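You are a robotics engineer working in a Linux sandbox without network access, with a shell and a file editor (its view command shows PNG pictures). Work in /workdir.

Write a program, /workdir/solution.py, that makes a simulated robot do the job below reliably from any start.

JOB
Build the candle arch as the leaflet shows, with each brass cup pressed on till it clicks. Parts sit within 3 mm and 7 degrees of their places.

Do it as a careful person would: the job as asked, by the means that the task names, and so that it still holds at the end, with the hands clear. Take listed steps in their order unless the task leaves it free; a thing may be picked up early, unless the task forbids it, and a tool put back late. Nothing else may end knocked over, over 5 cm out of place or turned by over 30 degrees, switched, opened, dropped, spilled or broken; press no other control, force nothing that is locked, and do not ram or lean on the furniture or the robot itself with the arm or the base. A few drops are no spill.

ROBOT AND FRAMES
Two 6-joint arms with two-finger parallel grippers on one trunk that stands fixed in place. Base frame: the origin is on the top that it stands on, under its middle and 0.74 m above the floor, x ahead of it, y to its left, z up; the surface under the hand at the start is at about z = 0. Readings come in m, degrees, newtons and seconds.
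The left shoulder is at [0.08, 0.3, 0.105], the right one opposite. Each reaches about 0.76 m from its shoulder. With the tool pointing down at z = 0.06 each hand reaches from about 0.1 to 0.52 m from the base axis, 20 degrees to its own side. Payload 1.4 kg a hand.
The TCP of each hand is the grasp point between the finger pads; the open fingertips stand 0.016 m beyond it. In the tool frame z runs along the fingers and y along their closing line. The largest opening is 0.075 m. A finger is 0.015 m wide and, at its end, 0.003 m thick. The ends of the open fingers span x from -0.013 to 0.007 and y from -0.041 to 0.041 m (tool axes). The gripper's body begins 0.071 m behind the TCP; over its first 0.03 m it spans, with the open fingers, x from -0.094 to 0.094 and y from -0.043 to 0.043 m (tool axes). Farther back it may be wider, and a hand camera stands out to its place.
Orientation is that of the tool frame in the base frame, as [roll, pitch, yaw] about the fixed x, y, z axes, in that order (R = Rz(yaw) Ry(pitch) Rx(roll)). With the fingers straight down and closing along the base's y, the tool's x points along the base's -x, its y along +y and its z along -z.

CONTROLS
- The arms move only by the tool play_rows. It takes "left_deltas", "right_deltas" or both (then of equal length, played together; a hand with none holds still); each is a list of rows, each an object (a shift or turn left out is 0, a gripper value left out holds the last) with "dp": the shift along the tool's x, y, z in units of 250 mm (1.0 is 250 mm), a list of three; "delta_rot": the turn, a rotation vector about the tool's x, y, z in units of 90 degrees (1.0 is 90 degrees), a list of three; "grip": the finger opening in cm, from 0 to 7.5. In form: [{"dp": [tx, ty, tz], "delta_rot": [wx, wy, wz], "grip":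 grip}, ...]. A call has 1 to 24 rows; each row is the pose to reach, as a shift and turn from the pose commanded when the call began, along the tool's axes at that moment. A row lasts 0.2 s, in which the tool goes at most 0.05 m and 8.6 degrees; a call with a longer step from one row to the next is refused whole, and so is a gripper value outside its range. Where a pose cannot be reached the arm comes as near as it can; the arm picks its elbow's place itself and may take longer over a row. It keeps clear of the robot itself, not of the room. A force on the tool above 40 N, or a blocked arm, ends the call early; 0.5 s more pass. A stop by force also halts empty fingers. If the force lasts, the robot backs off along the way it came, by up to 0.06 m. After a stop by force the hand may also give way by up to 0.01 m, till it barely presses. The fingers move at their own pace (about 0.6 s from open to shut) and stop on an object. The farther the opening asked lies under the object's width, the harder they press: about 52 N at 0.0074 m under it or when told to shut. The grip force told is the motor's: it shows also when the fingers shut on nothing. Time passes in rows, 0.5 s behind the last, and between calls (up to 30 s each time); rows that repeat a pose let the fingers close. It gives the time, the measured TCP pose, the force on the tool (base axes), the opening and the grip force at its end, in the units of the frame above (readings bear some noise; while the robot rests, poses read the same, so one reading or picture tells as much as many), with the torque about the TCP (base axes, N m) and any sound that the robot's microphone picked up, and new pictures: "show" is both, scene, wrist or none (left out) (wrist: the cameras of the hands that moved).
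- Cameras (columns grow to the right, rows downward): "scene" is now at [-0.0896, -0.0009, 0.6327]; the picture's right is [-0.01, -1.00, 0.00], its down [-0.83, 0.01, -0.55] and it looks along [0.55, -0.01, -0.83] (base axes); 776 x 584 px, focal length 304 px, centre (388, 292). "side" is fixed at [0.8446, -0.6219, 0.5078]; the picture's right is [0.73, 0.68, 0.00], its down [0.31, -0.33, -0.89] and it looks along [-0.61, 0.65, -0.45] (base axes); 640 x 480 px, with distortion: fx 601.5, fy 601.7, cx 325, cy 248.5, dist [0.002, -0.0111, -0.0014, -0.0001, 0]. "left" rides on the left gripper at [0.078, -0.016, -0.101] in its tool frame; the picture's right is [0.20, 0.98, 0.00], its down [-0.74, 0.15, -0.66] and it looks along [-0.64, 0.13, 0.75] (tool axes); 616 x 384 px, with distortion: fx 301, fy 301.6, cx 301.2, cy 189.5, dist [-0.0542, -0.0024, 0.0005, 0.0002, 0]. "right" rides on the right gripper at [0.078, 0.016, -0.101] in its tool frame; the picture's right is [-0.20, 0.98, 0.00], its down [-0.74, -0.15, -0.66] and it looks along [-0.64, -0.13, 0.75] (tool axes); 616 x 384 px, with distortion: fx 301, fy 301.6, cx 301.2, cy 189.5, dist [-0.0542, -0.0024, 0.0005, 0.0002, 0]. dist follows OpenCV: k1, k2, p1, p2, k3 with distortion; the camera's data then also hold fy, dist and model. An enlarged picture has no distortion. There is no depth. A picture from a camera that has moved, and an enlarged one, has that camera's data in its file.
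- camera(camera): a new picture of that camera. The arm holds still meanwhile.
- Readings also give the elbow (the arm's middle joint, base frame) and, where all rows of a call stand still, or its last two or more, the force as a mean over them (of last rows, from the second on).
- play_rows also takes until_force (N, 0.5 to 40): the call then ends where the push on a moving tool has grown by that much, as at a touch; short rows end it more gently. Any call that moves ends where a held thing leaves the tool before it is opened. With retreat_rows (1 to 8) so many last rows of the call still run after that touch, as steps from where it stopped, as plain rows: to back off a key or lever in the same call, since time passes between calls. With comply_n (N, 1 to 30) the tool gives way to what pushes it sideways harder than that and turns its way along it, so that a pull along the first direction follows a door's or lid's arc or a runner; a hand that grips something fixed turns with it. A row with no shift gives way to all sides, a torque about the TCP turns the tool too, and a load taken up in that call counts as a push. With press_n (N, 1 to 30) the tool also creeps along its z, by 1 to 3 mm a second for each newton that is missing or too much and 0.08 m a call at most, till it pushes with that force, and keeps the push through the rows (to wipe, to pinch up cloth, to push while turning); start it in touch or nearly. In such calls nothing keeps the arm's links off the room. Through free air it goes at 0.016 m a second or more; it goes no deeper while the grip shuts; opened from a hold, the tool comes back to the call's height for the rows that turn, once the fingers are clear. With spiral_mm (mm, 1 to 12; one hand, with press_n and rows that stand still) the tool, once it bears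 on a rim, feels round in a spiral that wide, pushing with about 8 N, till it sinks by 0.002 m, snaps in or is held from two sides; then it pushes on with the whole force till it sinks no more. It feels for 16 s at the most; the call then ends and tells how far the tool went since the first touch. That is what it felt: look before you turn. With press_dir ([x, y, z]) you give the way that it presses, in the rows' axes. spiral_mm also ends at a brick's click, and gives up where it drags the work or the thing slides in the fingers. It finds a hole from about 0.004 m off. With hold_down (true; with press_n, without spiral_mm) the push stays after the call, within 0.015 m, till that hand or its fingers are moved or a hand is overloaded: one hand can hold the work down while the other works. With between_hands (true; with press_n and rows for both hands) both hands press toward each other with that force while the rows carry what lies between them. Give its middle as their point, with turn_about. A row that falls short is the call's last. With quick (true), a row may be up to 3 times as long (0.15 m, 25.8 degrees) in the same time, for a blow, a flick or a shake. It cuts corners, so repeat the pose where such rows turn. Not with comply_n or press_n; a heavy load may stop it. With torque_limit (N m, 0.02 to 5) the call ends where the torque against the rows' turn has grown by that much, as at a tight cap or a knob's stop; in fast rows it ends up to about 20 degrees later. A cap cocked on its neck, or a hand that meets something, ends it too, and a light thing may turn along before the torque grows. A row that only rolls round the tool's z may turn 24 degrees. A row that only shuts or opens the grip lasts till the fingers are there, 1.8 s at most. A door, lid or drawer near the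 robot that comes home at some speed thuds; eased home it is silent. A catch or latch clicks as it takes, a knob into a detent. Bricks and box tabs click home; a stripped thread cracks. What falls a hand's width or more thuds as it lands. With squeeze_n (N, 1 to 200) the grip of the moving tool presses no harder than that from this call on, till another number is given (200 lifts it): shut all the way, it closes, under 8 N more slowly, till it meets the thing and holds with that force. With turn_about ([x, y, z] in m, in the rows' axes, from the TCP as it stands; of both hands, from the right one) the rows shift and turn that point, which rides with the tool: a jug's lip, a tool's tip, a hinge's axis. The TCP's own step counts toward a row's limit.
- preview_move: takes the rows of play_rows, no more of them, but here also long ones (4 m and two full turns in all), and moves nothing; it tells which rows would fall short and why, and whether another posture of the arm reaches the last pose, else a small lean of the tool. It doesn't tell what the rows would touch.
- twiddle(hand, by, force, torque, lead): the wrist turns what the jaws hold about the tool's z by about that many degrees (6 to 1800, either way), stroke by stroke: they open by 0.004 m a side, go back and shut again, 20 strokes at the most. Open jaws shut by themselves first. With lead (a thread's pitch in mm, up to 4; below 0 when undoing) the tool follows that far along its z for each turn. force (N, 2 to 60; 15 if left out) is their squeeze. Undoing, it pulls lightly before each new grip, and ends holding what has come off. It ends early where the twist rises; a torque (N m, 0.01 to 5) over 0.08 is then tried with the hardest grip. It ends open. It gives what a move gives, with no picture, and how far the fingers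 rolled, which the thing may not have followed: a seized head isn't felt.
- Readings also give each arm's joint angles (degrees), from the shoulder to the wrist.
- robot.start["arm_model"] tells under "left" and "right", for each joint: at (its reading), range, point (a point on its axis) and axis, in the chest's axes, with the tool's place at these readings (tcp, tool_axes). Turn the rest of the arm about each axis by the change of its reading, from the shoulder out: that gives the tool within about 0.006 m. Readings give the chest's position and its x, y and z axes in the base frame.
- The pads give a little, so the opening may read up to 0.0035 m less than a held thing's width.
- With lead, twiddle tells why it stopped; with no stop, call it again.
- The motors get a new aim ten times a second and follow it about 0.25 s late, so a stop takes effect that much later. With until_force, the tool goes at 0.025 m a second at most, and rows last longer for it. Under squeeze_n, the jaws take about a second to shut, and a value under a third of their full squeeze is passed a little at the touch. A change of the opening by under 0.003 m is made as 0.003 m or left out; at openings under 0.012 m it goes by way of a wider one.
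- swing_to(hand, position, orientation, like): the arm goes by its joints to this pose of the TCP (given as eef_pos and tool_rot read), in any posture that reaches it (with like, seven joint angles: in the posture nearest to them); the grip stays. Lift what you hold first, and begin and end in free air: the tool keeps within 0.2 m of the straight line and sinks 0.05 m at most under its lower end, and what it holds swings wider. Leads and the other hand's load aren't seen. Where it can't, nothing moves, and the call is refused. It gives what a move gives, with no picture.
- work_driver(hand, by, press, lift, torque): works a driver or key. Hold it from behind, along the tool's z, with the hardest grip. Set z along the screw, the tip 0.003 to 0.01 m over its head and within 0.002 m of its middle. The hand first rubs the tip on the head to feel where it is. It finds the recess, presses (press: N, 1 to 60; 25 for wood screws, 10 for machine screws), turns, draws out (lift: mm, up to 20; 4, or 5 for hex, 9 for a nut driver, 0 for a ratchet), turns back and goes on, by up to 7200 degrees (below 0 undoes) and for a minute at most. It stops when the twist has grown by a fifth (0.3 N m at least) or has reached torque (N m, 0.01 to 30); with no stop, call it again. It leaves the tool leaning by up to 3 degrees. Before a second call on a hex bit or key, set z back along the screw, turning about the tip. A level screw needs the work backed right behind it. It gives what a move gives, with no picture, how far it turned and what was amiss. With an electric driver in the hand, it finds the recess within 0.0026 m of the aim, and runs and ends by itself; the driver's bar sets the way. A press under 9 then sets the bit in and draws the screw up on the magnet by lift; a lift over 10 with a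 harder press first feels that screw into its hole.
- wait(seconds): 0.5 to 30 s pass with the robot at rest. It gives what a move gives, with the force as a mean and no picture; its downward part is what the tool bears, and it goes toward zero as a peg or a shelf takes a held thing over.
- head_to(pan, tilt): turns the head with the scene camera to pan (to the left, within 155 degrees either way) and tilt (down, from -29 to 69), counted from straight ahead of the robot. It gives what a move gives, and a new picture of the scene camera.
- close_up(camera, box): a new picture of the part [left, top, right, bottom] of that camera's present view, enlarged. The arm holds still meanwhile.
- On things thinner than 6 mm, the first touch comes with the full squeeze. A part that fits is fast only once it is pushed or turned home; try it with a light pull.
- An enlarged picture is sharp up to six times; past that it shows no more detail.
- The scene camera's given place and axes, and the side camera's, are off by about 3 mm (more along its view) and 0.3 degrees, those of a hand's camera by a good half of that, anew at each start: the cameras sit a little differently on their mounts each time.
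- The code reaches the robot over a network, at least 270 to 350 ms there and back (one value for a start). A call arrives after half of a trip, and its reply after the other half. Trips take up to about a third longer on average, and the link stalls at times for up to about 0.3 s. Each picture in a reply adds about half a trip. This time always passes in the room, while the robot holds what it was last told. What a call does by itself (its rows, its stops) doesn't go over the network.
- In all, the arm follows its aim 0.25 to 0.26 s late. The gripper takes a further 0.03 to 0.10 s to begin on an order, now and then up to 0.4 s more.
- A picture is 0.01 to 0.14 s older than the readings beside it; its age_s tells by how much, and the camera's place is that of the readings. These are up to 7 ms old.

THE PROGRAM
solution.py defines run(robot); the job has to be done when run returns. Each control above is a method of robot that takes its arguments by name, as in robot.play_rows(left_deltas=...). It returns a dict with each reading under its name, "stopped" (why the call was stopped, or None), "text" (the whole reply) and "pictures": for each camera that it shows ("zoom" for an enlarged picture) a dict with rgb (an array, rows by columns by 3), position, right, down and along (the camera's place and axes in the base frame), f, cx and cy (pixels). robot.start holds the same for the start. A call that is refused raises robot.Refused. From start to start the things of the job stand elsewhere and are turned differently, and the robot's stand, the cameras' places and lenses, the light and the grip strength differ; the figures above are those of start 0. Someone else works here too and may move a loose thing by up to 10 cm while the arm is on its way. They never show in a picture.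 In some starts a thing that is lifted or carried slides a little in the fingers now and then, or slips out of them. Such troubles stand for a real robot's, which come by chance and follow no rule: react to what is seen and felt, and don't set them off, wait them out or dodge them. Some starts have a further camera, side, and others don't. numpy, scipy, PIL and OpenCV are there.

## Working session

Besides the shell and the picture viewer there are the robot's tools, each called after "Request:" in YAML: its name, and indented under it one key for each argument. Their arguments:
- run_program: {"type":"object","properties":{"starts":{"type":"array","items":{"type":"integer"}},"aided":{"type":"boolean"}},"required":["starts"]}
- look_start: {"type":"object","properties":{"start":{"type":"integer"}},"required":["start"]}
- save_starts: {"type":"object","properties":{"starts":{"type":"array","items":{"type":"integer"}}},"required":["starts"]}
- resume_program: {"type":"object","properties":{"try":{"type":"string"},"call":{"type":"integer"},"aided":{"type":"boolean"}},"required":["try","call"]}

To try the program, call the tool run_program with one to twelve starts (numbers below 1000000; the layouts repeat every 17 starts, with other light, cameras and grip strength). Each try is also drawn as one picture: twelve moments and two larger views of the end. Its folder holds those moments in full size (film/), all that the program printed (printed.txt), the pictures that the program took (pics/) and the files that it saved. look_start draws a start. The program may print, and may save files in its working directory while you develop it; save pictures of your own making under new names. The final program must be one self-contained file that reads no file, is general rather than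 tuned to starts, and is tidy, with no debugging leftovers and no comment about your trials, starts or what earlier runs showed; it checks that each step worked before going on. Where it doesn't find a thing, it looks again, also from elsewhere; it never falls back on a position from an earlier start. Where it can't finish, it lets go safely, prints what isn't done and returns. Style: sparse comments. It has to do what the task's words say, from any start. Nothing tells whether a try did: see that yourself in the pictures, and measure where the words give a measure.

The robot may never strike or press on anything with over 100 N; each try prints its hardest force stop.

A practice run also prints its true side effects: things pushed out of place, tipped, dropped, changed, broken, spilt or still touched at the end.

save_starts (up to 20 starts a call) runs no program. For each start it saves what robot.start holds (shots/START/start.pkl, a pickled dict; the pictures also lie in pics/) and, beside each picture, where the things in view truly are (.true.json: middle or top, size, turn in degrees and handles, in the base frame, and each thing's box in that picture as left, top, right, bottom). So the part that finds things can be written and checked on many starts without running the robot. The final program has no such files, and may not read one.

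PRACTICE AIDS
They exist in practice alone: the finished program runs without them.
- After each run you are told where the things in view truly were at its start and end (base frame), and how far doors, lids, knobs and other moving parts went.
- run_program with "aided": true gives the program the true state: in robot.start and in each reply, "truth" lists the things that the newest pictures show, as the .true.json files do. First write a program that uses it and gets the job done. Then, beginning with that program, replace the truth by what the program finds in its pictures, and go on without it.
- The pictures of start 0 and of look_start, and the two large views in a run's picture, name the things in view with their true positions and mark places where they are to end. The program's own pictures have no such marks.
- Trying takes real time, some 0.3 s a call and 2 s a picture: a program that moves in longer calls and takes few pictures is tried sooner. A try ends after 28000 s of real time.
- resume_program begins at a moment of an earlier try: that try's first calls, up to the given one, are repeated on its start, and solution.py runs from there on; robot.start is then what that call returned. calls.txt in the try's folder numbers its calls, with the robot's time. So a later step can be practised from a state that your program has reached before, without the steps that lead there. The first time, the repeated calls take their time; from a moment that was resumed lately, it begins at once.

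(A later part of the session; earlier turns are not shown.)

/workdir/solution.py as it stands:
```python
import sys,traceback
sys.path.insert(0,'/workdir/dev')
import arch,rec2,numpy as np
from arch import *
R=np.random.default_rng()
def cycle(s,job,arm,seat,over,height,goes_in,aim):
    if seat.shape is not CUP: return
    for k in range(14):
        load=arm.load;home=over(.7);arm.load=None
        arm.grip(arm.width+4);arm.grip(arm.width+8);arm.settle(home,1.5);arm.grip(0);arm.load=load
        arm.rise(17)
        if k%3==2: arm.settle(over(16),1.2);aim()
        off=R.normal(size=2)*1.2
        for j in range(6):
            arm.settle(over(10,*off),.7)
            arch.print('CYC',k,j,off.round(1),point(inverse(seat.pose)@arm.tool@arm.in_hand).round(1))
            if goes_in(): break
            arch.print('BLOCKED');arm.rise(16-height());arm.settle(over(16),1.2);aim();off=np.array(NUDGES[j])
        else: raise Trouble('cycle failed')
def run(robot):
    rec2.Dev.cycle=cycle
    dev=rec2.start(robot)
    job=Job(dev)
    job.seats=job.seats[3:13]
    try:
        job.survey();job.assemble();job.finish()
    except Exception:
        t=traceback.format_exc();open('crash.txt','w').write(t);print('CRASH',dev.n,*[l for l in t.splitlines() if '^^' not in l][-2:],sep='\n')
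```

```bash
cd /workdir/runs; for r in 014 015 016; do echo "=== $r"; ls ${r}_start102 | head -12 | tr '\n' ' '; wc -l ${r}_start102/calls.txt; cat ${r}_start102/dbg.txt ${r}_start102/printed.txt 2>/dev/null | cut -c1-190 | tail -42; done; cat 016_start102/solution.py | head -70
```

```text
=== 014
calls.txt film film.png pics printed.txt solution.py 221 014_start102/calls.txt
[[ 1.3  0.3  1.9]
 [ 2.5  0.2  3.9]
 [ 3.7  0.2  5.8]
 [ 4.9  0.2  7.7]
 [ 6.1  0.1  9.6]
 [ 7.3  0.1 11.6]
 [ 8.6  0.  13.5]]
440.1 [350.2 144.5 101.1] [0.3, -0.2, 1.3] None 
    cand[351, 20, 14]/0 shor[378, -98, 39]/0 medi[373, -38, 51]/0 tall[367, 22, 64]/0 medi[362, 82, 51]/0 shor[357, 141, 39]/0
442.4 [352.1 143.2  91.9] [0.0, 0.9, 0.3] None stopped in row 7 (left hand): the force on the tool changed by as much
    cand[351, 20, 14]/0 shor[378, -98, 39]/0 medi[373, -38, 51]/0 tall[367, 22, 64]/0 medi[362, 82, 51]/0 shor[357, 141, 39]/0
Traceback (most recent call last):
  File "solution.py", line 14, in run
    show(robot.camera(camera='left'))
    ~~~~^^^^^^^^^^^^^^^^^^^^^^^^^^^^^
  File "solution.py", line 6, in show
    print(round(r['time'],1),np.array(r['left_eef_pos'])*1000,r['left_wrist_force'],r.get('heard'),(r['stopped'] or '')[:70])
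                ~^^^^^^^^
KeyError: 'time'
=== 015
calls.txt dbg.txt film film.png pics printed.txt solution.py 489 015_start102/calls.txt
10 [ 0.6 -0.8  0.4] [ 3.4 -1.5 -9.2]  touch [('shor', 357, 141, 39, 34.0, 0)]
11 [ 0.3  1.8 -0.4] [ 3.6  0.2 -3.6]  touch [('shor', 357, 141, 39, 42.0, 0)]
12 [1.9 0.9 1.1] [  2.3  -0.8 -10.7]   [('shor', 357, 142, 39, 31.0, 0)]
13 [-1.1  0.8 -0.5] [ 0.1 -1.  -4. ]  touch []
14 [-1.2  1.5  0.6] [  1.1   0.  -10.2]  touch []
15 [-0.4 -1.6  0.3] [ 1.9 -2.3 -5.9]  touch []
16 [ 0.8  0.6 -0.2] [  3.6  -1.5 -10.1]  touch []
17 [0.9 1.  0.3] [  3.4  -0.7 -10.2]  touch [('shor', 357, 142, 39, 30.0, 0)]
18 [-1.2 -0.1 -0.7] [ 2.3 -2.1 -3.5]  touch [('shor', 357, 142, 39, 27.0, 0)]
19 [-0.2 -0.8 -0.6] [  3.1  -1.9 -10. ]  touch [('shor', 357, 142, 39, 24.0, 0)]
20 [ 0.3  0.6 -0.5] [  3.2  -2.3 -10.3]  touch []
21 [ 1.2 -1.1 -0.3] [  3.9  -1.8 -10.1]  touch []
22 [ 0.8 -0.5 -1. ] [  3.3  -2.2 -10.1]  touch [('shor', 357, 141, 39, 21.0, 0)]
23 [-0.4  0.6 -0.2] [ 2.9 -0.4 -3.9]  touch [('shor', 357, 142, 39, 19.0, 0)]
24 [-1.5  0.7  1.3] [  1.1  -1.2 -11.2]   []
25 [ 0.5  1.  -0.1] [  1.8   0.1 -11.3]  touch [('shor', 357, 142, 39, 31.0, 0)]
26 [-0.4  1.2 -0. ] [  2.1   0.5 -11.4]  touch []
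27 [-0.9 -1.5 -0.4] [ 2.6 -3.4 -5.3]  touch []
28 [1.2 0.8 0.1] [  1.7  -0.2 -11.3]  touch []
29 [ 1.4 -0.4  0.4] [  1.8  -1.3 -11.5]  touch []
30 [-0.8 -1.4 -0.3] [  1.5  -1.5 -11.4]  touch []
31 [0.5 0.2 1. ] [  2.    0.4 -11.9]   []
32 [ 1.  -0.7  0.6] [  1.4  -1.3 -11.6]  touch []
33 [-0.6  0.8  0.4] [ 0.2 -0.7 -5.5]  touch [('shor', 357, 142, 39, 34.0, 0)]
34 [0.4 0.5 0.4] [  1.   -1.3 -12.1]   []
35 [-1.5 -0.3  0.1] [  1.2  -2.3 -11.6]  touch [('shor', 357, 142, 39, 50.0, 0)]
36 [ 1.3 -0.1  0.8] [  1.8  -0.7 -11.9]   []
37 [ 0.4 -1.6  0.2] [  1.4  -2.2 -11.5]  touch []
38 [ 0.3  1.7 -0.1] [-0.1  1.  -4.9]  touch [('shor', 356, 142, 39, 51.0, 0)]
39 [1.6 1.2 1.1] [  2.4   0.3 -11.4]   [('shor', 357, 142, 39, 45.0, 0)]
40 [ 0.5 -0.8  1.3] [ 3.7 -3.3 -5.5]  row 6 (left hand): the force on the tool passed its limit a [('shor', 356, 141, 39, 57.0, 0)]
41 [ 0.9 -0.2  0.2] [ 5.4 -3.4 -9.8]   [('shor', 355, 143, 40, 53.0, 4)]
42 [ 0.8 -1.7 -0.4] [  6.9  -6.2 -10.7]   [('shor', 355, 142, 39, 54.0, 1)]
43 [ 1.1 -1.1 -0.1] [ 6.9 -4.3 -9.9]   [('shor', 355, 142, 39, 58.0, 3)]
44 [ 0.2 -1.2 -0.2] [  7.   -4.8 -10.6]   [('shor', 355, 142, 39, 56.0, 3)]
45 [ 0.6 -0.6 -0.2] [  6.5  -4.4 -10.1]   [('shor', 355, 143, 39, 58.0, 4)]
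46 [-0.1 -1.3  1. ] [ 4.8 -3.6 -9.9]   [('cand', 346, 19, 14, -83.0, 0), ('medi', 370, -38, 51, 53.0, 0), ('tall', 363, 21, 64, -143.0, 0), ('medi', 356, 81, 51, 121.0, 0), ('shor', 344, 132
47 [-0.3 -0.3  0.1] [  4.7  -2.5 -10. ]   [('shor', 343, 130, 41, 10.0, 13)]
48 [-0.3  1.2 -0.3] [  6.3   1.9 -12.2]  row 7 (left hand): the force on the tool passed its limit a [('cand', 308, 55, 14, -69.0, 0), ('shor', 458, -62, 11, -10.0, 90), ('medi', 345, 5, 51,
49 [0.1 0.3 0. ] [ -1.4  -0.7 -14.9]   [('shor', 441, -59, 11, -10.0, 90)]
  !! None stopped in row 6 (left hand): the force on the tool passed its limit at 40 N (the readings are from after the stop); the commanded pose is now the measured one
  !! None stopped in row 7 (left hand): the force on the tool passed its limit at 40 N (the readings are from after the stop); the commanded pose is now the measured one
=== 016
calls.txt dbg.txt film film.png pics printed.txt solution.py 455 016_start102/calls.txt
19 [ 0.8 -0.2 -0.2] [-0.4 -0.4 -7.1]   [(357, 141, 75, 1)] []
20 [ 0.9  0.4 -0.7] [ 0.3  0.3 -7.2]   [(357, 141, 75, 1)] []
21 [1.3 0.4 0. ] [ 0.6  0.7 -7.8]   [(358, 141, 74, 1)] []
22 [ 0.4 -0.8  0.5] [-0.5 -1.1 -7.4]   [(357, 141, 74, 0)] []
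23 [ 0.5 -0.9 -0.3] [ 1.  -0.1 -7.9]   [(358, 141, 74, 0)] []
24 [-1.5 -1.5 -0.5] [ 0.6 -2.1 -3.3]  touch [(358, 139, 79, 1)] []
25 [ 0.7 -0.   0.5] [-0.4  0.5 -6.9]   [(357, 141, 75, 0)] []
26 [1.9 1.  0.6] [ 1.4  1.  -7.3]   [(358, 142, 75, 0)] []
27 [-0.5  1.  -0.5] [ 0.4  1.2 -2.9]  touch [(358, 142, 79, 0)] [('shor', 358, 141, 39, 46.0, 0)]
28 [0.4 0.2 0. ] [-0.8  0.3 -7.5]   [(357, 142, 75, 0)] []
29 [-0.4 -1.5  1.1] [-1.8 -1.9 -5.5]   [(356, 140, 77, 1)] []
30 [-1.7 -1.   0.6] [-2.6 -1.4 -7.1]   [(355, 141, 75, 1)] [('shor', 357, 141, 39, 44.0, 2)]
31 [-0.6 -1.3 -1.4] [-1.2 -1.4 -8.7]   [(357, 140, 74, 2)] []
32 [-1.2  1.   1.2] [-2.1  1.2 -7.4]   [(355, 142, 75, 2)] []
33 [-1.4  0.1 -0.5] [-2. -0. -8.]   [(356, 141, 74, 2)] [('shor', 357, 141, 39, 44.0, 1)]
34 [0.4 0.2 0.5] [ 0.   0.7 -7. ]   [(357, 142, 75, 2)] []
35 [0.1 1.  0.6] [-1.1  2.  -8.1]   [(356, 143, 74, 1)] []
36 [ 0.6  0.1 -0.1] [ 0.1 -0.7 -6.5]   [(358, 141, 76, 2)] []
37 [0.9 0.4 0.3] [ 0.1  0.2 -7.4]   [(358, 142, 75, 2)] []
38 [ 1.9 -0.4  1.4] [ 1.7 -0.4 -6.9]   [(359, 140, 75, 2)] []
39 [ 0.1  0.4 -0.2] [-0.7  0.7 -7.8]   [(357, 143, 75, 1)] [('shor', 357, 142, 39, 34.0, 1)]
40 [-2.8 -0.6 -0.9] [-2.7 -0.8 -8.4]   [(355, 141, 74, 1)] []
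41 [1.1 0.7 0.2] [ 3.7 -0.3 -3.7]  touch [(361, 141, 79, 3)] [('shor', 357, 141, 39, 36.0, 0)]
42 [-1.5 -0.6 -0.1] [ 2.  -1.9 -2.9]  touch [(359, 139, 80, 4)] [('shor', 359, 140, 40, 36.0, 6)]
43 [-2.   1.  -0.7] [-0.7 -0.2 -2.7]  touch [(356, 142, 80, 5)] [('shor', 358, 141, 39, 42.0, 4)]
44 [-1.1 -0.3  0.3] [ 0.7 -0.2 -3.4]   [(357, 141, 80, 4)] []
45 [ 1.2 -0.1 -0.4] [ 1.2  0.2 -7.8]   [(357, 142, 75, 5)] [('shor', 357, 142, 39, 45.0, 1)]
46 [-0.8 -1.1  0. ] [-0.1 -2.3 -3.1]  touch [(357, 140, 80, 5)] []
47 [-0.4 -0.8  0.1] [ 1.5 -1.2 -3.2]  touch [(359, 141, 80, 4)] [('shor', 351, 134, 40, 39.0, 2)]
48 [ 0.2 -1.   0.1] [ 1.2  1.4 -7.5]   [(358, 143, 77, 1)] []
49 [-1.5 -1.  -0.8] [-0.7 -0.1 -3.1] thud touch [(356, 142, 81, 4)] [('cand', 349, 1, 14, -82.0, 0), ('shor', 387, -125, 40, 160.0, 5), ('medi', 245, -127, 11, -131.0, 90), ('tall', 432, 14,
50 [-1.2 -0.5 -1.1] [-1.8 -0.3 -7.9]   [(355, 142, 76, 5)] [('shor', 392, -123, 39, -112.0, 0), ('tall', 446, 15, 11, -82.0, 90), ('medi', 366, 51, 51, 155.0, 0), ('shor', 364, 105, 39, 6.0,
51 [-0.3 -1.5 -0.3] [-2.6 -1.4 -8.5]   [(354, 141, 76, 5)] [('cand', 331, -1, 14, -87.0, 0), ('shor', 361, -131, 39, -5.0, 1), ('medi', 352, 46, 51, 149.0, 0), ('shor', 334, 125, 40, 63.0, 8
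52 [0.8 1.2 0.5] [ 0.2  2.8 -7. ]   [(356, 144, 77, 5)] [('cand', 322, -3, 14, -92.0, 0), ('shor', 342, -138, 39, -20.0, 1), ('medi', 241, -126, 11, -136.0, 90), ('medi', 347, 41, 51, 145.0,
53 [-1.3 -1.4 -0.1] [-2.4 -2.8 -5.8]   [(354, 140, 78, 5)] [('cand', 314, -3, 14, -96.0, 0), ('shor', 323, -138, 39, -24.0, 0), ('medi', 205, -138, 11, 35.0, 90), ('medi', 341, 37, 51, 141.0
54 [0.5 1.3 0.3] [ 1.1  1.2 -7. ]   [(357, 143, 77, 5)] [('cand', 308, -3, 14, -98.0, 0), ('shor', 313, -139, 39, -15.0, 1), ('medi', 337, 35, 51, 138.0, 0)]
55 [-0.9 -0.8  0.6] [-1.6 -0.3 -7.7]   [(355, 142, 76, 4)] [('cand', 288, 0, 14, -108.0, 0), ('shor', 269, -136, 39, -26.0, 0), ('medi', 179, -155, 11, -146.0, 90), ('medi', 322, 32, 51, 129
56 [ 0.1  0.  -0.1] [ 0.2 -0.6 -6.8]   [(356, 141, 78, 5)] [('shor', 266, -138, 39, -37.0, 0)]
57 [1.2 0.8 0.7] [ 0.8  1.2 -6.1]   [(357, 143, 78, 5)] [('cand', 280, 0, 15, -117.0, 1), ('shor', 236, -138, 40, -35.0, 2), ('medi', 319, 26, 52, 119.0, 1)]
58 [ 0.5 -1.2 -0.6] [ 0.  -0.8 -6.8]   [(356, 141, 77, 5)] [('cand', 276, 3, 14, -121.0, 0), ('shor', 219, -136, 39, -39.0, 1), ('medi', 316, 24, 51, 105.0, 0)]
59 [ 1.3  0.5 -0.5] [ 0.6  1.3 -8. ]   [(356, 142, 76, 5)] [('cand', 272, 5, 14, -120.0, 0), ('shor', 216, -136, 39, -13.0, 0), ('medi', 311, 25, 51, 116.0, 0)]
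  !! thud stopped in row 5 (left hand): the force on the tool changed by as much as was asked; the commanded pose now lies on the row's line, as far along as the tool got
import sys
sys.path.insert(0,'/workdir/dev')
import rec,numpy as np
from arch import *
np.set_printoptions(suppress=True,linewidth=200,precision=1,legacy='1.25')
SQ=6
def state(r): return [(t['name'][:4],*np.round(np.array(t['centre'])*1000).astype(int).tolist(),t['yaw'],t['tilt']) for t in r.get('truth',[]) if 'column' in t['name'] or 'foot' in t['name']]
def cup(r): return [(*np.round(np.array(t['centre'])*1000).astype(int).tolist(),t['tilt']) for t in r.get('truth',[]) if 'cup' in t['name'] and t['centre'][2]>.05]
def run(robot):
    L=rec.load('/workdir/runs/013_start102',raw=True)
    class F:pass
    R=F();R.start=L[0][2]
    arm=Arm(R,'left',1);arm.robot=robot;arm.reading=robot.start;arm.rebase();arm.opening=0
    T=shift(1.5,-.7)@arm.tool;rng=np.random.default_rng(2);last=state(robot.camera(camera='scene'));f=open('dbg.txt','w',buffering=1)
    arm.play([arm.goal]*3,squeeze_n=SQ);print(arm.gap,arm.reading['left_grip_force'],file=f)
    for i in range(60):
        d=rng.uniform(-1.5,1.5,2)
        arm.settle(shift(*d)@T,.7);a=point(arm.tool)-point(T)
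        arm.glide(raised(arm.tool,-7.5-a[2]),pace=1.5,until_force=5,show='scene')
        r=arm.reading;b=point(arm.tool)-point(T);s=state(r)
        arm.rebase();arm.glide(raised(arm.tool,-b[2]))
        ch=[y for x,y in zip(last,s) if max(abs(np.array(x[1:])-y[1:]))>2.5];last=s
        print(i,a,b,r.get('heard',''),(r['stopped'] or '')[11:70] if 'asked' not in (r['stopped'] or '') else 'touch',cup(r),ch,file=f)
        if r.get('heard')=='snap' or not cup(r) or cup(r)[0][3]>12: break
```

```bash
cd /workdir; grep -v "fixture" runs/022_start153/dbg.txt | awk '{n=substr($1,2)+0; if(n<=175)print}' | grep -v "BEST cup\|fit cup\|lowered\|above" | grep -n "medium\|column\|filled\|left \[\|lengths\|search\|put down\|true-est" | cut -c1-200 | head -120; cat dev/t_find.py
```

```text
4:c36    filled 0.43 6 [ 289. -200.   22.]
5:c36    filled 0.49 6 [ 338. -235.   10.]
6:c36    filled 0.43 6 [ 338. -319.   10.]
7:c36    filled 0.38 6 [ 268. -354.   10.]
8:c36    filled 0.5 4 [ 156. -375.   22.]
9:c36     fit medium column [329.7 193.6  27.4] 40 -124 0.45 0.4 4.0
10:c36     fit medium column [325.7 189.2  34.8] 141 56 0.41 0.37 0
11:c36     fit medium column [327.8 194.6  28.6] 41 -119 0.47 0.42 2.4
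12:c36     fit medium column [325.6 189.1  35. ] 140 56 0.43 0.38 0
13:c36     fit tall column [325.  184.8  39. ] 37 -149 0.34 0.3 3.6
14:c36     fit tall column [320.4 182.7  45.5] 143 33 0.33 0.29 0
15:c36     fit tall column [325.1 186.5  38.1] 38 -157 0.3 0.27 4.2
16:c36     fit tall column [322.9 184.6  41.8] 142 23 0.3 0.28 0
17:c36     fit medium column [330.  194.1  26.3] 37 -131 0.35 0.31 5.9
18:c36     fit medium column [323.7 190.   36.6] 141 54 0.41 0.37 0
19:c36     fit medium column [325.8 189.6  37.5] 146 65 0.27 0.25 0
20:c36     fit medium column [329.  188.4  32.3] 149 49 0.25 0.25 1.2
21:c36     fit medium column [323.7 189.4  36.9] 138 63 0.43 0.38 0
22:c36     fit medium column [327.3 188.7  33.6] 131 80 0.56 0.51 0
23:c36     fit medium column [324.6 189.3  36. ] 139 58 0.43 0.38 0
24:c36     fit medium column [327.2 187.1  34.9] 133 76 0.52 0.47 0
25:c36     fit medium column [326.2 190.8  32.2] 145 99 0.15 0.17 0.2
26:c36     fit medium column [328.9 185.9  33.8] 125 91 0.71 0.62 0
27:c36    BEST medium column [328.9 185.9  33.8] 125 [(0.62, 163.1, 125), (0.51, 103.2, 131), (0.47, 89.9, 133), (0.38, 54.5, 139)] 18
28:c36    filled 0.62 6 [324. 185.  40.]
29:c36     fit medium column [367.4 266.4  47. ] 0 145 0.91 0.9 0
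30:c36     fit medium column [367.4 266.4  47. ] 0 170 0.91 0.9 0
31:c36    BEST medium column [367.4 266.4  47. ] 0 [(0.9, 186.8, 0), (0.9, 158.7, 0)] 2
32:c36    filled 0.63 6 [373. 276.  22.]
33:c36     fit short column [239.7 216.2  26.2] 1 -146 0.86 0.83 0
34:c36     fit short column [239.8 216.3  26.1] 1 -141 0.85 0.83 0
35:c36     fit short column [240.1 228.3  13.2] 59 -92 0.38 0.33 11.1
36:c36     fit short column [239.4 218.6  19.1] 128 88 0.39 0.34 8.4
37:c36     fit medium column [234.6 212.9  38.4] 17 -148 0.47 0.44 0
38:c36     fit medium column [231.3 210.7  46.8] 160 34 0.46 0.41 0
39:c36     fit tall column [227.9 208.4  49.3] 25 -147 0.44 0.38 0
40:c36     fit tall column [224.7 206.3  57.5] 155 33 0.46 0.41 0
41:c36     fit tall column [224.9 206.6  46.9] 32 -147 0.37 0.31 0.3
42:c36     fit tall column [220.6 203.9  55.1] 148 33 0.37 0.32 0
43:c36    BEST short column [239.7 216.2  26.2] 1 [(0.83, 179.1, 1), (0.83, 145.6, 1), (0.41, 57.0, 155), (0.41, 53.6, 160)] 10
44:c36    filled 0.59 6 [240. 220.  10.]
45:c36     fit short column [404.9 482.9  20.1] 48 -136 0.38 0.31 0
46:c36     fit short column [400.  478.1  26.3] 132 45 0.33 0.27 0
47:c36     fit medium column [396.3 474.6  24.1] 41 -136 0.44 0.38 7.0
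48:c36     fit medium column [393.5 472.   29.1] 140 44 0.44 0.38 1.3
49:c36     fit medium column [400. 478.  26.] 48 -136 0.32 0.27 1.9
50:c36     fit medium column [394.6 472.9  32.8] 131 44 0.33 0.28 0
51:c36     fit medium column [397.9 476.1  28.4] 156 44 0.46 0.42 7.0
52:c36     fit medium column [393.9 471.7  27.7] 137 32 0.25 0.25 1.6
53:c36     fit medium column [391.6 475.5  31.8] 129 33 0.16 0.15 0
54:c36     fit short column [399.  477.2  24.5] 151 44 0.52 0.44 0
55:c36     fit short column [400.7 478.7  29.4] 110 44 0.44 0.37 0
56:c36     fit short column [403.3 479.   24.4] 151 160 0.22 0.2 0
57:c36     fit medium column [391.8 470.2  34.9] 157 44 0.43 0.38 0.9
58:c36     fit short column [399.  477.2  24. ] 149 44 0.46 0.37 0
59:c36     fit medium column [394.4 472.6  38.3] 155 45 0.48 0.42 0
60:c36     fit short column [398.5 476.4  27.3] 156 46 0.55 0.49 0
61:c36     fit short column [395.7 474.2  21.2] 133 43 0.44 0.36 0
62:c36     fit short column [396.7 471.5  25.9] 141 57 0.41 0.38 0
63:c36     fit medium column [394.8 465.9  37.5] 131 58 0.22 0.21 0
64:c36     fit short column [396.1 474.7  20.7] 133 43 0.45 0.36 0
65:c36     fit medium column [393.9 472.3  37.2] 148 45 0.44 0.4 0
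66:c36     fit medium column [394.1 472.3  38.5] 155 45 0.45 0.41 0
67:c36     fit short column [398.2 476.3  27.6] 156 46 0.55 0.48 0
68:c36     fit medium column [393.3 471.5  39.7] 155 46 0.48 0.43 0
69:c36     fit short column [396.6 474.9  28. ] 172 37 0.48 0.43 0
70:c36     fit medium column [388.6 467.4  42.2] 150 44 0.47 0.4 0
71:c36     fit medium column [387.9 466.5  43.5] 150 44 0.5 0.42 0
72:c36     fit medium column [388.3 466.8  40.8] 154 44 0.44 0.39 0
73:c36     fit medium column [388.  466.5  41.9] 153 44 0.45 0.39 0
74:c36     fit short column [396.5 476.4  28. ] 167 -28 0.3 0.28 0
75:c36    BEST medium column [387.9 466.5  43.5] 150 [(0.42, 33.5, 150), (0.49, 30.6, 156), (0.48, 30.0, 156), (0.4, 29.3, 150)] 30
76:c36    filled -0.03 6 [387. 458.  40.]
77:c36     fit short column [405.1 483.1  19.8] 48 -136 0.38 0.32 0.1
78:c36     fit short column [402.2 480.3  23.6] 131 45 0.34 0.3 0
79:c36     fit short column [399.1 477.6  20.2] 34 -134 0.47 0.38 3.3
80:c36     fit short column [394.4 473.1  26. ] 141 43 0.45 0.37 0
81:c36     fit medium column [399.9 477.9  26.2] 48 -136 0.33 0.29 1.7
82:c36     fit medium column [396.9 475.1  30.1] 131 44 0.31 0.26 0
83:c36     fit short column [397.3 479.6  23.7] 137 10 0.24 0.23 0
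84:c36     fit short column [404.8 482.9  18.5] 69 -136 0.51 0.42 0
85:c36     fit short column [408.2 483.2  14.7] 29 178 0.29 0.3 9.5
86:c36     fit short column [407.6 485.2  19.3] 82 -137 0.5 0.4 0
87:c36     fit short column [407.6 480.1  18.8] 71 -101 0.2 0.23 0
88:c36     fit short column [404.9 482.9  17.4] 66 -136 0.52 0.43 0
89:c36     fit short column [407.3 485.1  22.4] 97 -136 0.51 0.42 0
90:c36     fit short column [405.1 483.   18.3] 69 -136 0.53 0.43 0
91:c36     fit short column [406.7 484.6  19.4] 79 -136 0.52 0.43 0
92:c36     fit short column [407.4 485.3  22. ] 94 -136 0.51 0.42 0
93:c36     fit short column [401.4 484.4  20.2] 66 -167 0.21 0.22 0
94:c36     fit short column [405.6 483.4  18.6] 72 -136 0.51 0.43 0
95:c36     fit short column [405.  482.9  18.3] 68 -137 0.56 0.46 0
96:c36     fit short column [402.3 481.   19.2] 33 -132 0.41 0.34 4.3
97:c36     fit short column [405.3 483.2  19.7] 48 -136 0.38 0.32 0.3
98:c36     fit short column [405.6 483.6  18.3] 72 -136 0.5 0.42 0
99:c36     fit short column [404.9 483.   16.8] 64 -136 0.5 0.41 0
100:c36     fit short column [404.9 482.9  18.2] 68 -136 0.52 0.42 0
101:c36     fit short column [405.4 483.1  19.6] 47 -137 0.37 0.31 0.5
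102:c36     fit short column [409.3 484.9  17.2] 46 -120 0.22 0.24 3.3
103:c36     fit short column [407.9 485.4  20.5] 88 -137 0.54 0.45 0
104:c36     fit short column [402.7 482.9  25.3] 100 -112 0.31 0.31 0
105:c36     fit short column [412.  482.7  20.2] 77 -109 0.19 0.23 0
106:c36     fit short column [407.3 484.7  19.2] 79 -138 0.49 0.4 0
107:c36    BEST short column [405.  482.9  18.3] 68 [(0.46, 31.2, 68), (0.45, 28.5, 88), (0.43, 27.6, 69), (0.43, 26.3, 66)] 30
108:c36    filled 0.19 6 [408. 493.  10.]
109:c36 search: missing [] looks at [[329.0, 186.0, 34.0], [388.0, 467.0, 44.0], [405.0, 483.0, 18.0]]
110:c51     fit medium column [326.9 194.7  29.6] 41 -119 0.45 0.39 1.4
111:c51     fit medium column [326.5 187.6  35.5] 137 72 0.52 0.46 0
112:c51     fit medium column [336.3 185.1  25.3] 36 -159 0.34 0.3 12.6
113:c51     fit medium column [331.7 183.4  32.3] 145 21 0.33 0.3 13.8
114:c51     fit tall column [323.2 193.   39.5] 32 170 0.24 0.26 5.5
115:c51     fit tall column [317.1 194.   49.6] 149 -8 0.23 0.23 0
116:c51     fit medium column [327.2 186.4  35.4] 127 85 0.63 0.53 0
117:c51     fit medium column [327.4 194.6  29.1] 40 -118 0.46 0.41 2.2
118:c51     fit medium column [326.8 195.4  29.8] 39 -133 0.36 0.33 2.0
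119:c51     fit medium column [327.4 193.3  28.3] 51 -124 0.23 0.24 0
120:c51     fit medium column [325.5 189.2  35.2] 140 57 0.4 0.35 0
121:c51     fit medium column [327.5 186.5  35.7] 118 75 0.19 0.2 0
122:c51     fit medium column [328.9 185.9  33.8] 124 91 0.72 0.61 0
123:c51    BEST medium column [328.9 185.9  33.8] 124 [(0.61, 179.8, 124), (0.53, 139.5, 127), (0.46, 87.5, 137), (0.39, 48.6, 41)] 13
from tools import *
import io,contextlib,pickle
class Fake:
    def camera(s,camera): return {'pictures':{camera:s.p}}
def survey(run):
    L=load(run);R=Fake();R.start=L[0][2];arms={h:Arm(R,h,s) for h,s in(('left',1),('right',-1))};W=World(arms.values())
    err=wobble(3.5,5,.35,.35);S=[];H={h:[] for h in arms}
    for n,k,r,t in L[1:]:
        if 'left_eef_pos' in r:
            for a in arms.values(): a.reading=r
        for c,p in r['pictures'].items():
            if t in('scene','tile') and (c=='scene' or k.get('camera')=='scene'):
                S.append(View(p,camera_pose(p),err,cover=W.robot+[Thing(UPPER_ARM,a.frames(a.read)[1]) for a in arms.values()]))
            elif 'view' in t: R.p=p;H[c].append(arms[c].look())
    t0=time.time();W.find_fixtures(S[0],S[1:]);t1=time.time()
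    marks=[t for t in W.fixtures.values() if t.shape.flat];stock=list(W.parts)
    un=[err]+[t.error for t in marks];Fit(S[1:],marks+stock,un,W.things).refine(2,1);V=S[1:]
    for h,a in arms.items():
        good=calibrate(a,H[h],marks+stock,W.things);V+=good;un+=[u for v in good for u in v.unknowns]
    t2=time.time();f=Fit(V,marks+stock+[c for v in V[3:] for c in v.cover[:2]],un,W.things).refine(3,2,1.2,.8);t3=time.time()
    print('stock',np.array([f.share(s) for s in stock]),'views',np.array([f.share(view=v) for v in V]))
    W.parts=[p for p in W.parts if not f.denies(p)]
    for v in V: v.maps={k:m for k,m in v.maps.items()}
    pickle.dump((W,V,truths(L)),open(f'/tmp/wv{run.split("start")[1]}.pkl','wb'))
    found=W.find_parts(V,[]);t4=time.time()
    print('times %.1f %.1f %.1f %.1f'%(t1-t0,t2-t1,t3-t2,t4-t3))
    return L,W,V,S,arms,found
if __name__=='__main__':
  for s in sys.argv[1:]:
    if s=='v': continue
    buf=io.StringIO()
    with contextlib.redirect_stdout(sys.stdout if 'v' in sys.argv else buf): L,W,V,S,arms,found=survey(f'runs/010_start{s}')
    print('START',s,'missing',[m.name for m in W.missing()],[t.name for t in W.fixtures],buf.getvalue().splitlines()[-1:])
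    g=W.fixtures[FOOT].middle-np.array([t for t in truths(L) if 'foot' in t['name']][0]['centre'])*1000;print('  gauge',g,buf.getvalue().split('stock')[-1].split('views')[0]);print('  ',[l for l in buf.getvalue().splitlines() if l[:4] in('cali','fixt')])
    for t in truths(L):
        sh=NAMES.get(t['name'])
        if sh is None: continue
        c=np.array(t['centre'])*1000;P=[p for p in W.things if p.shape is sh]
        if not P: print('   NONE',t);continue
        p=min(P,key=lambda p:norm(p.middle-c));d=p.middle-c-g+(0,0,2*(sh is CANDLE))
        if norm(d)>2.6 or abs(lean(p.pose)/DEG-t['tilt'])>4: print('   ',sh.name,c,t['tilt'],'err',d,round(lean(p.pose)/DEG))
    cv2.imwrite(f'dev/find{s}.png',overlay(S[0],W.things,2)[150:900])
    pickle.dump(([(t.shape.name,t.pose,t.sunk) for t in W.things],{h:(a.zero.value,a.stand.error.value) for h,a in arms.items()}),open(f'dev/world{s}.pkl','wb'))
```

```bash
cd /workdir; ls; wc -l dev/src/*.py
```

```text
dev
pics
runs
shots
solution.py
start0
  130 dev/src/10_base.py
  190 dev/src/20_things.py
  154 dev/src/30_view.py
  107 dev/src/40_fit.py
  204 dev/src/50_arm.py
  251 dev/src/60_world.py
  139 dev/src/70_plan.py
  508 dev/src/80_job.py
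 1683 total
```

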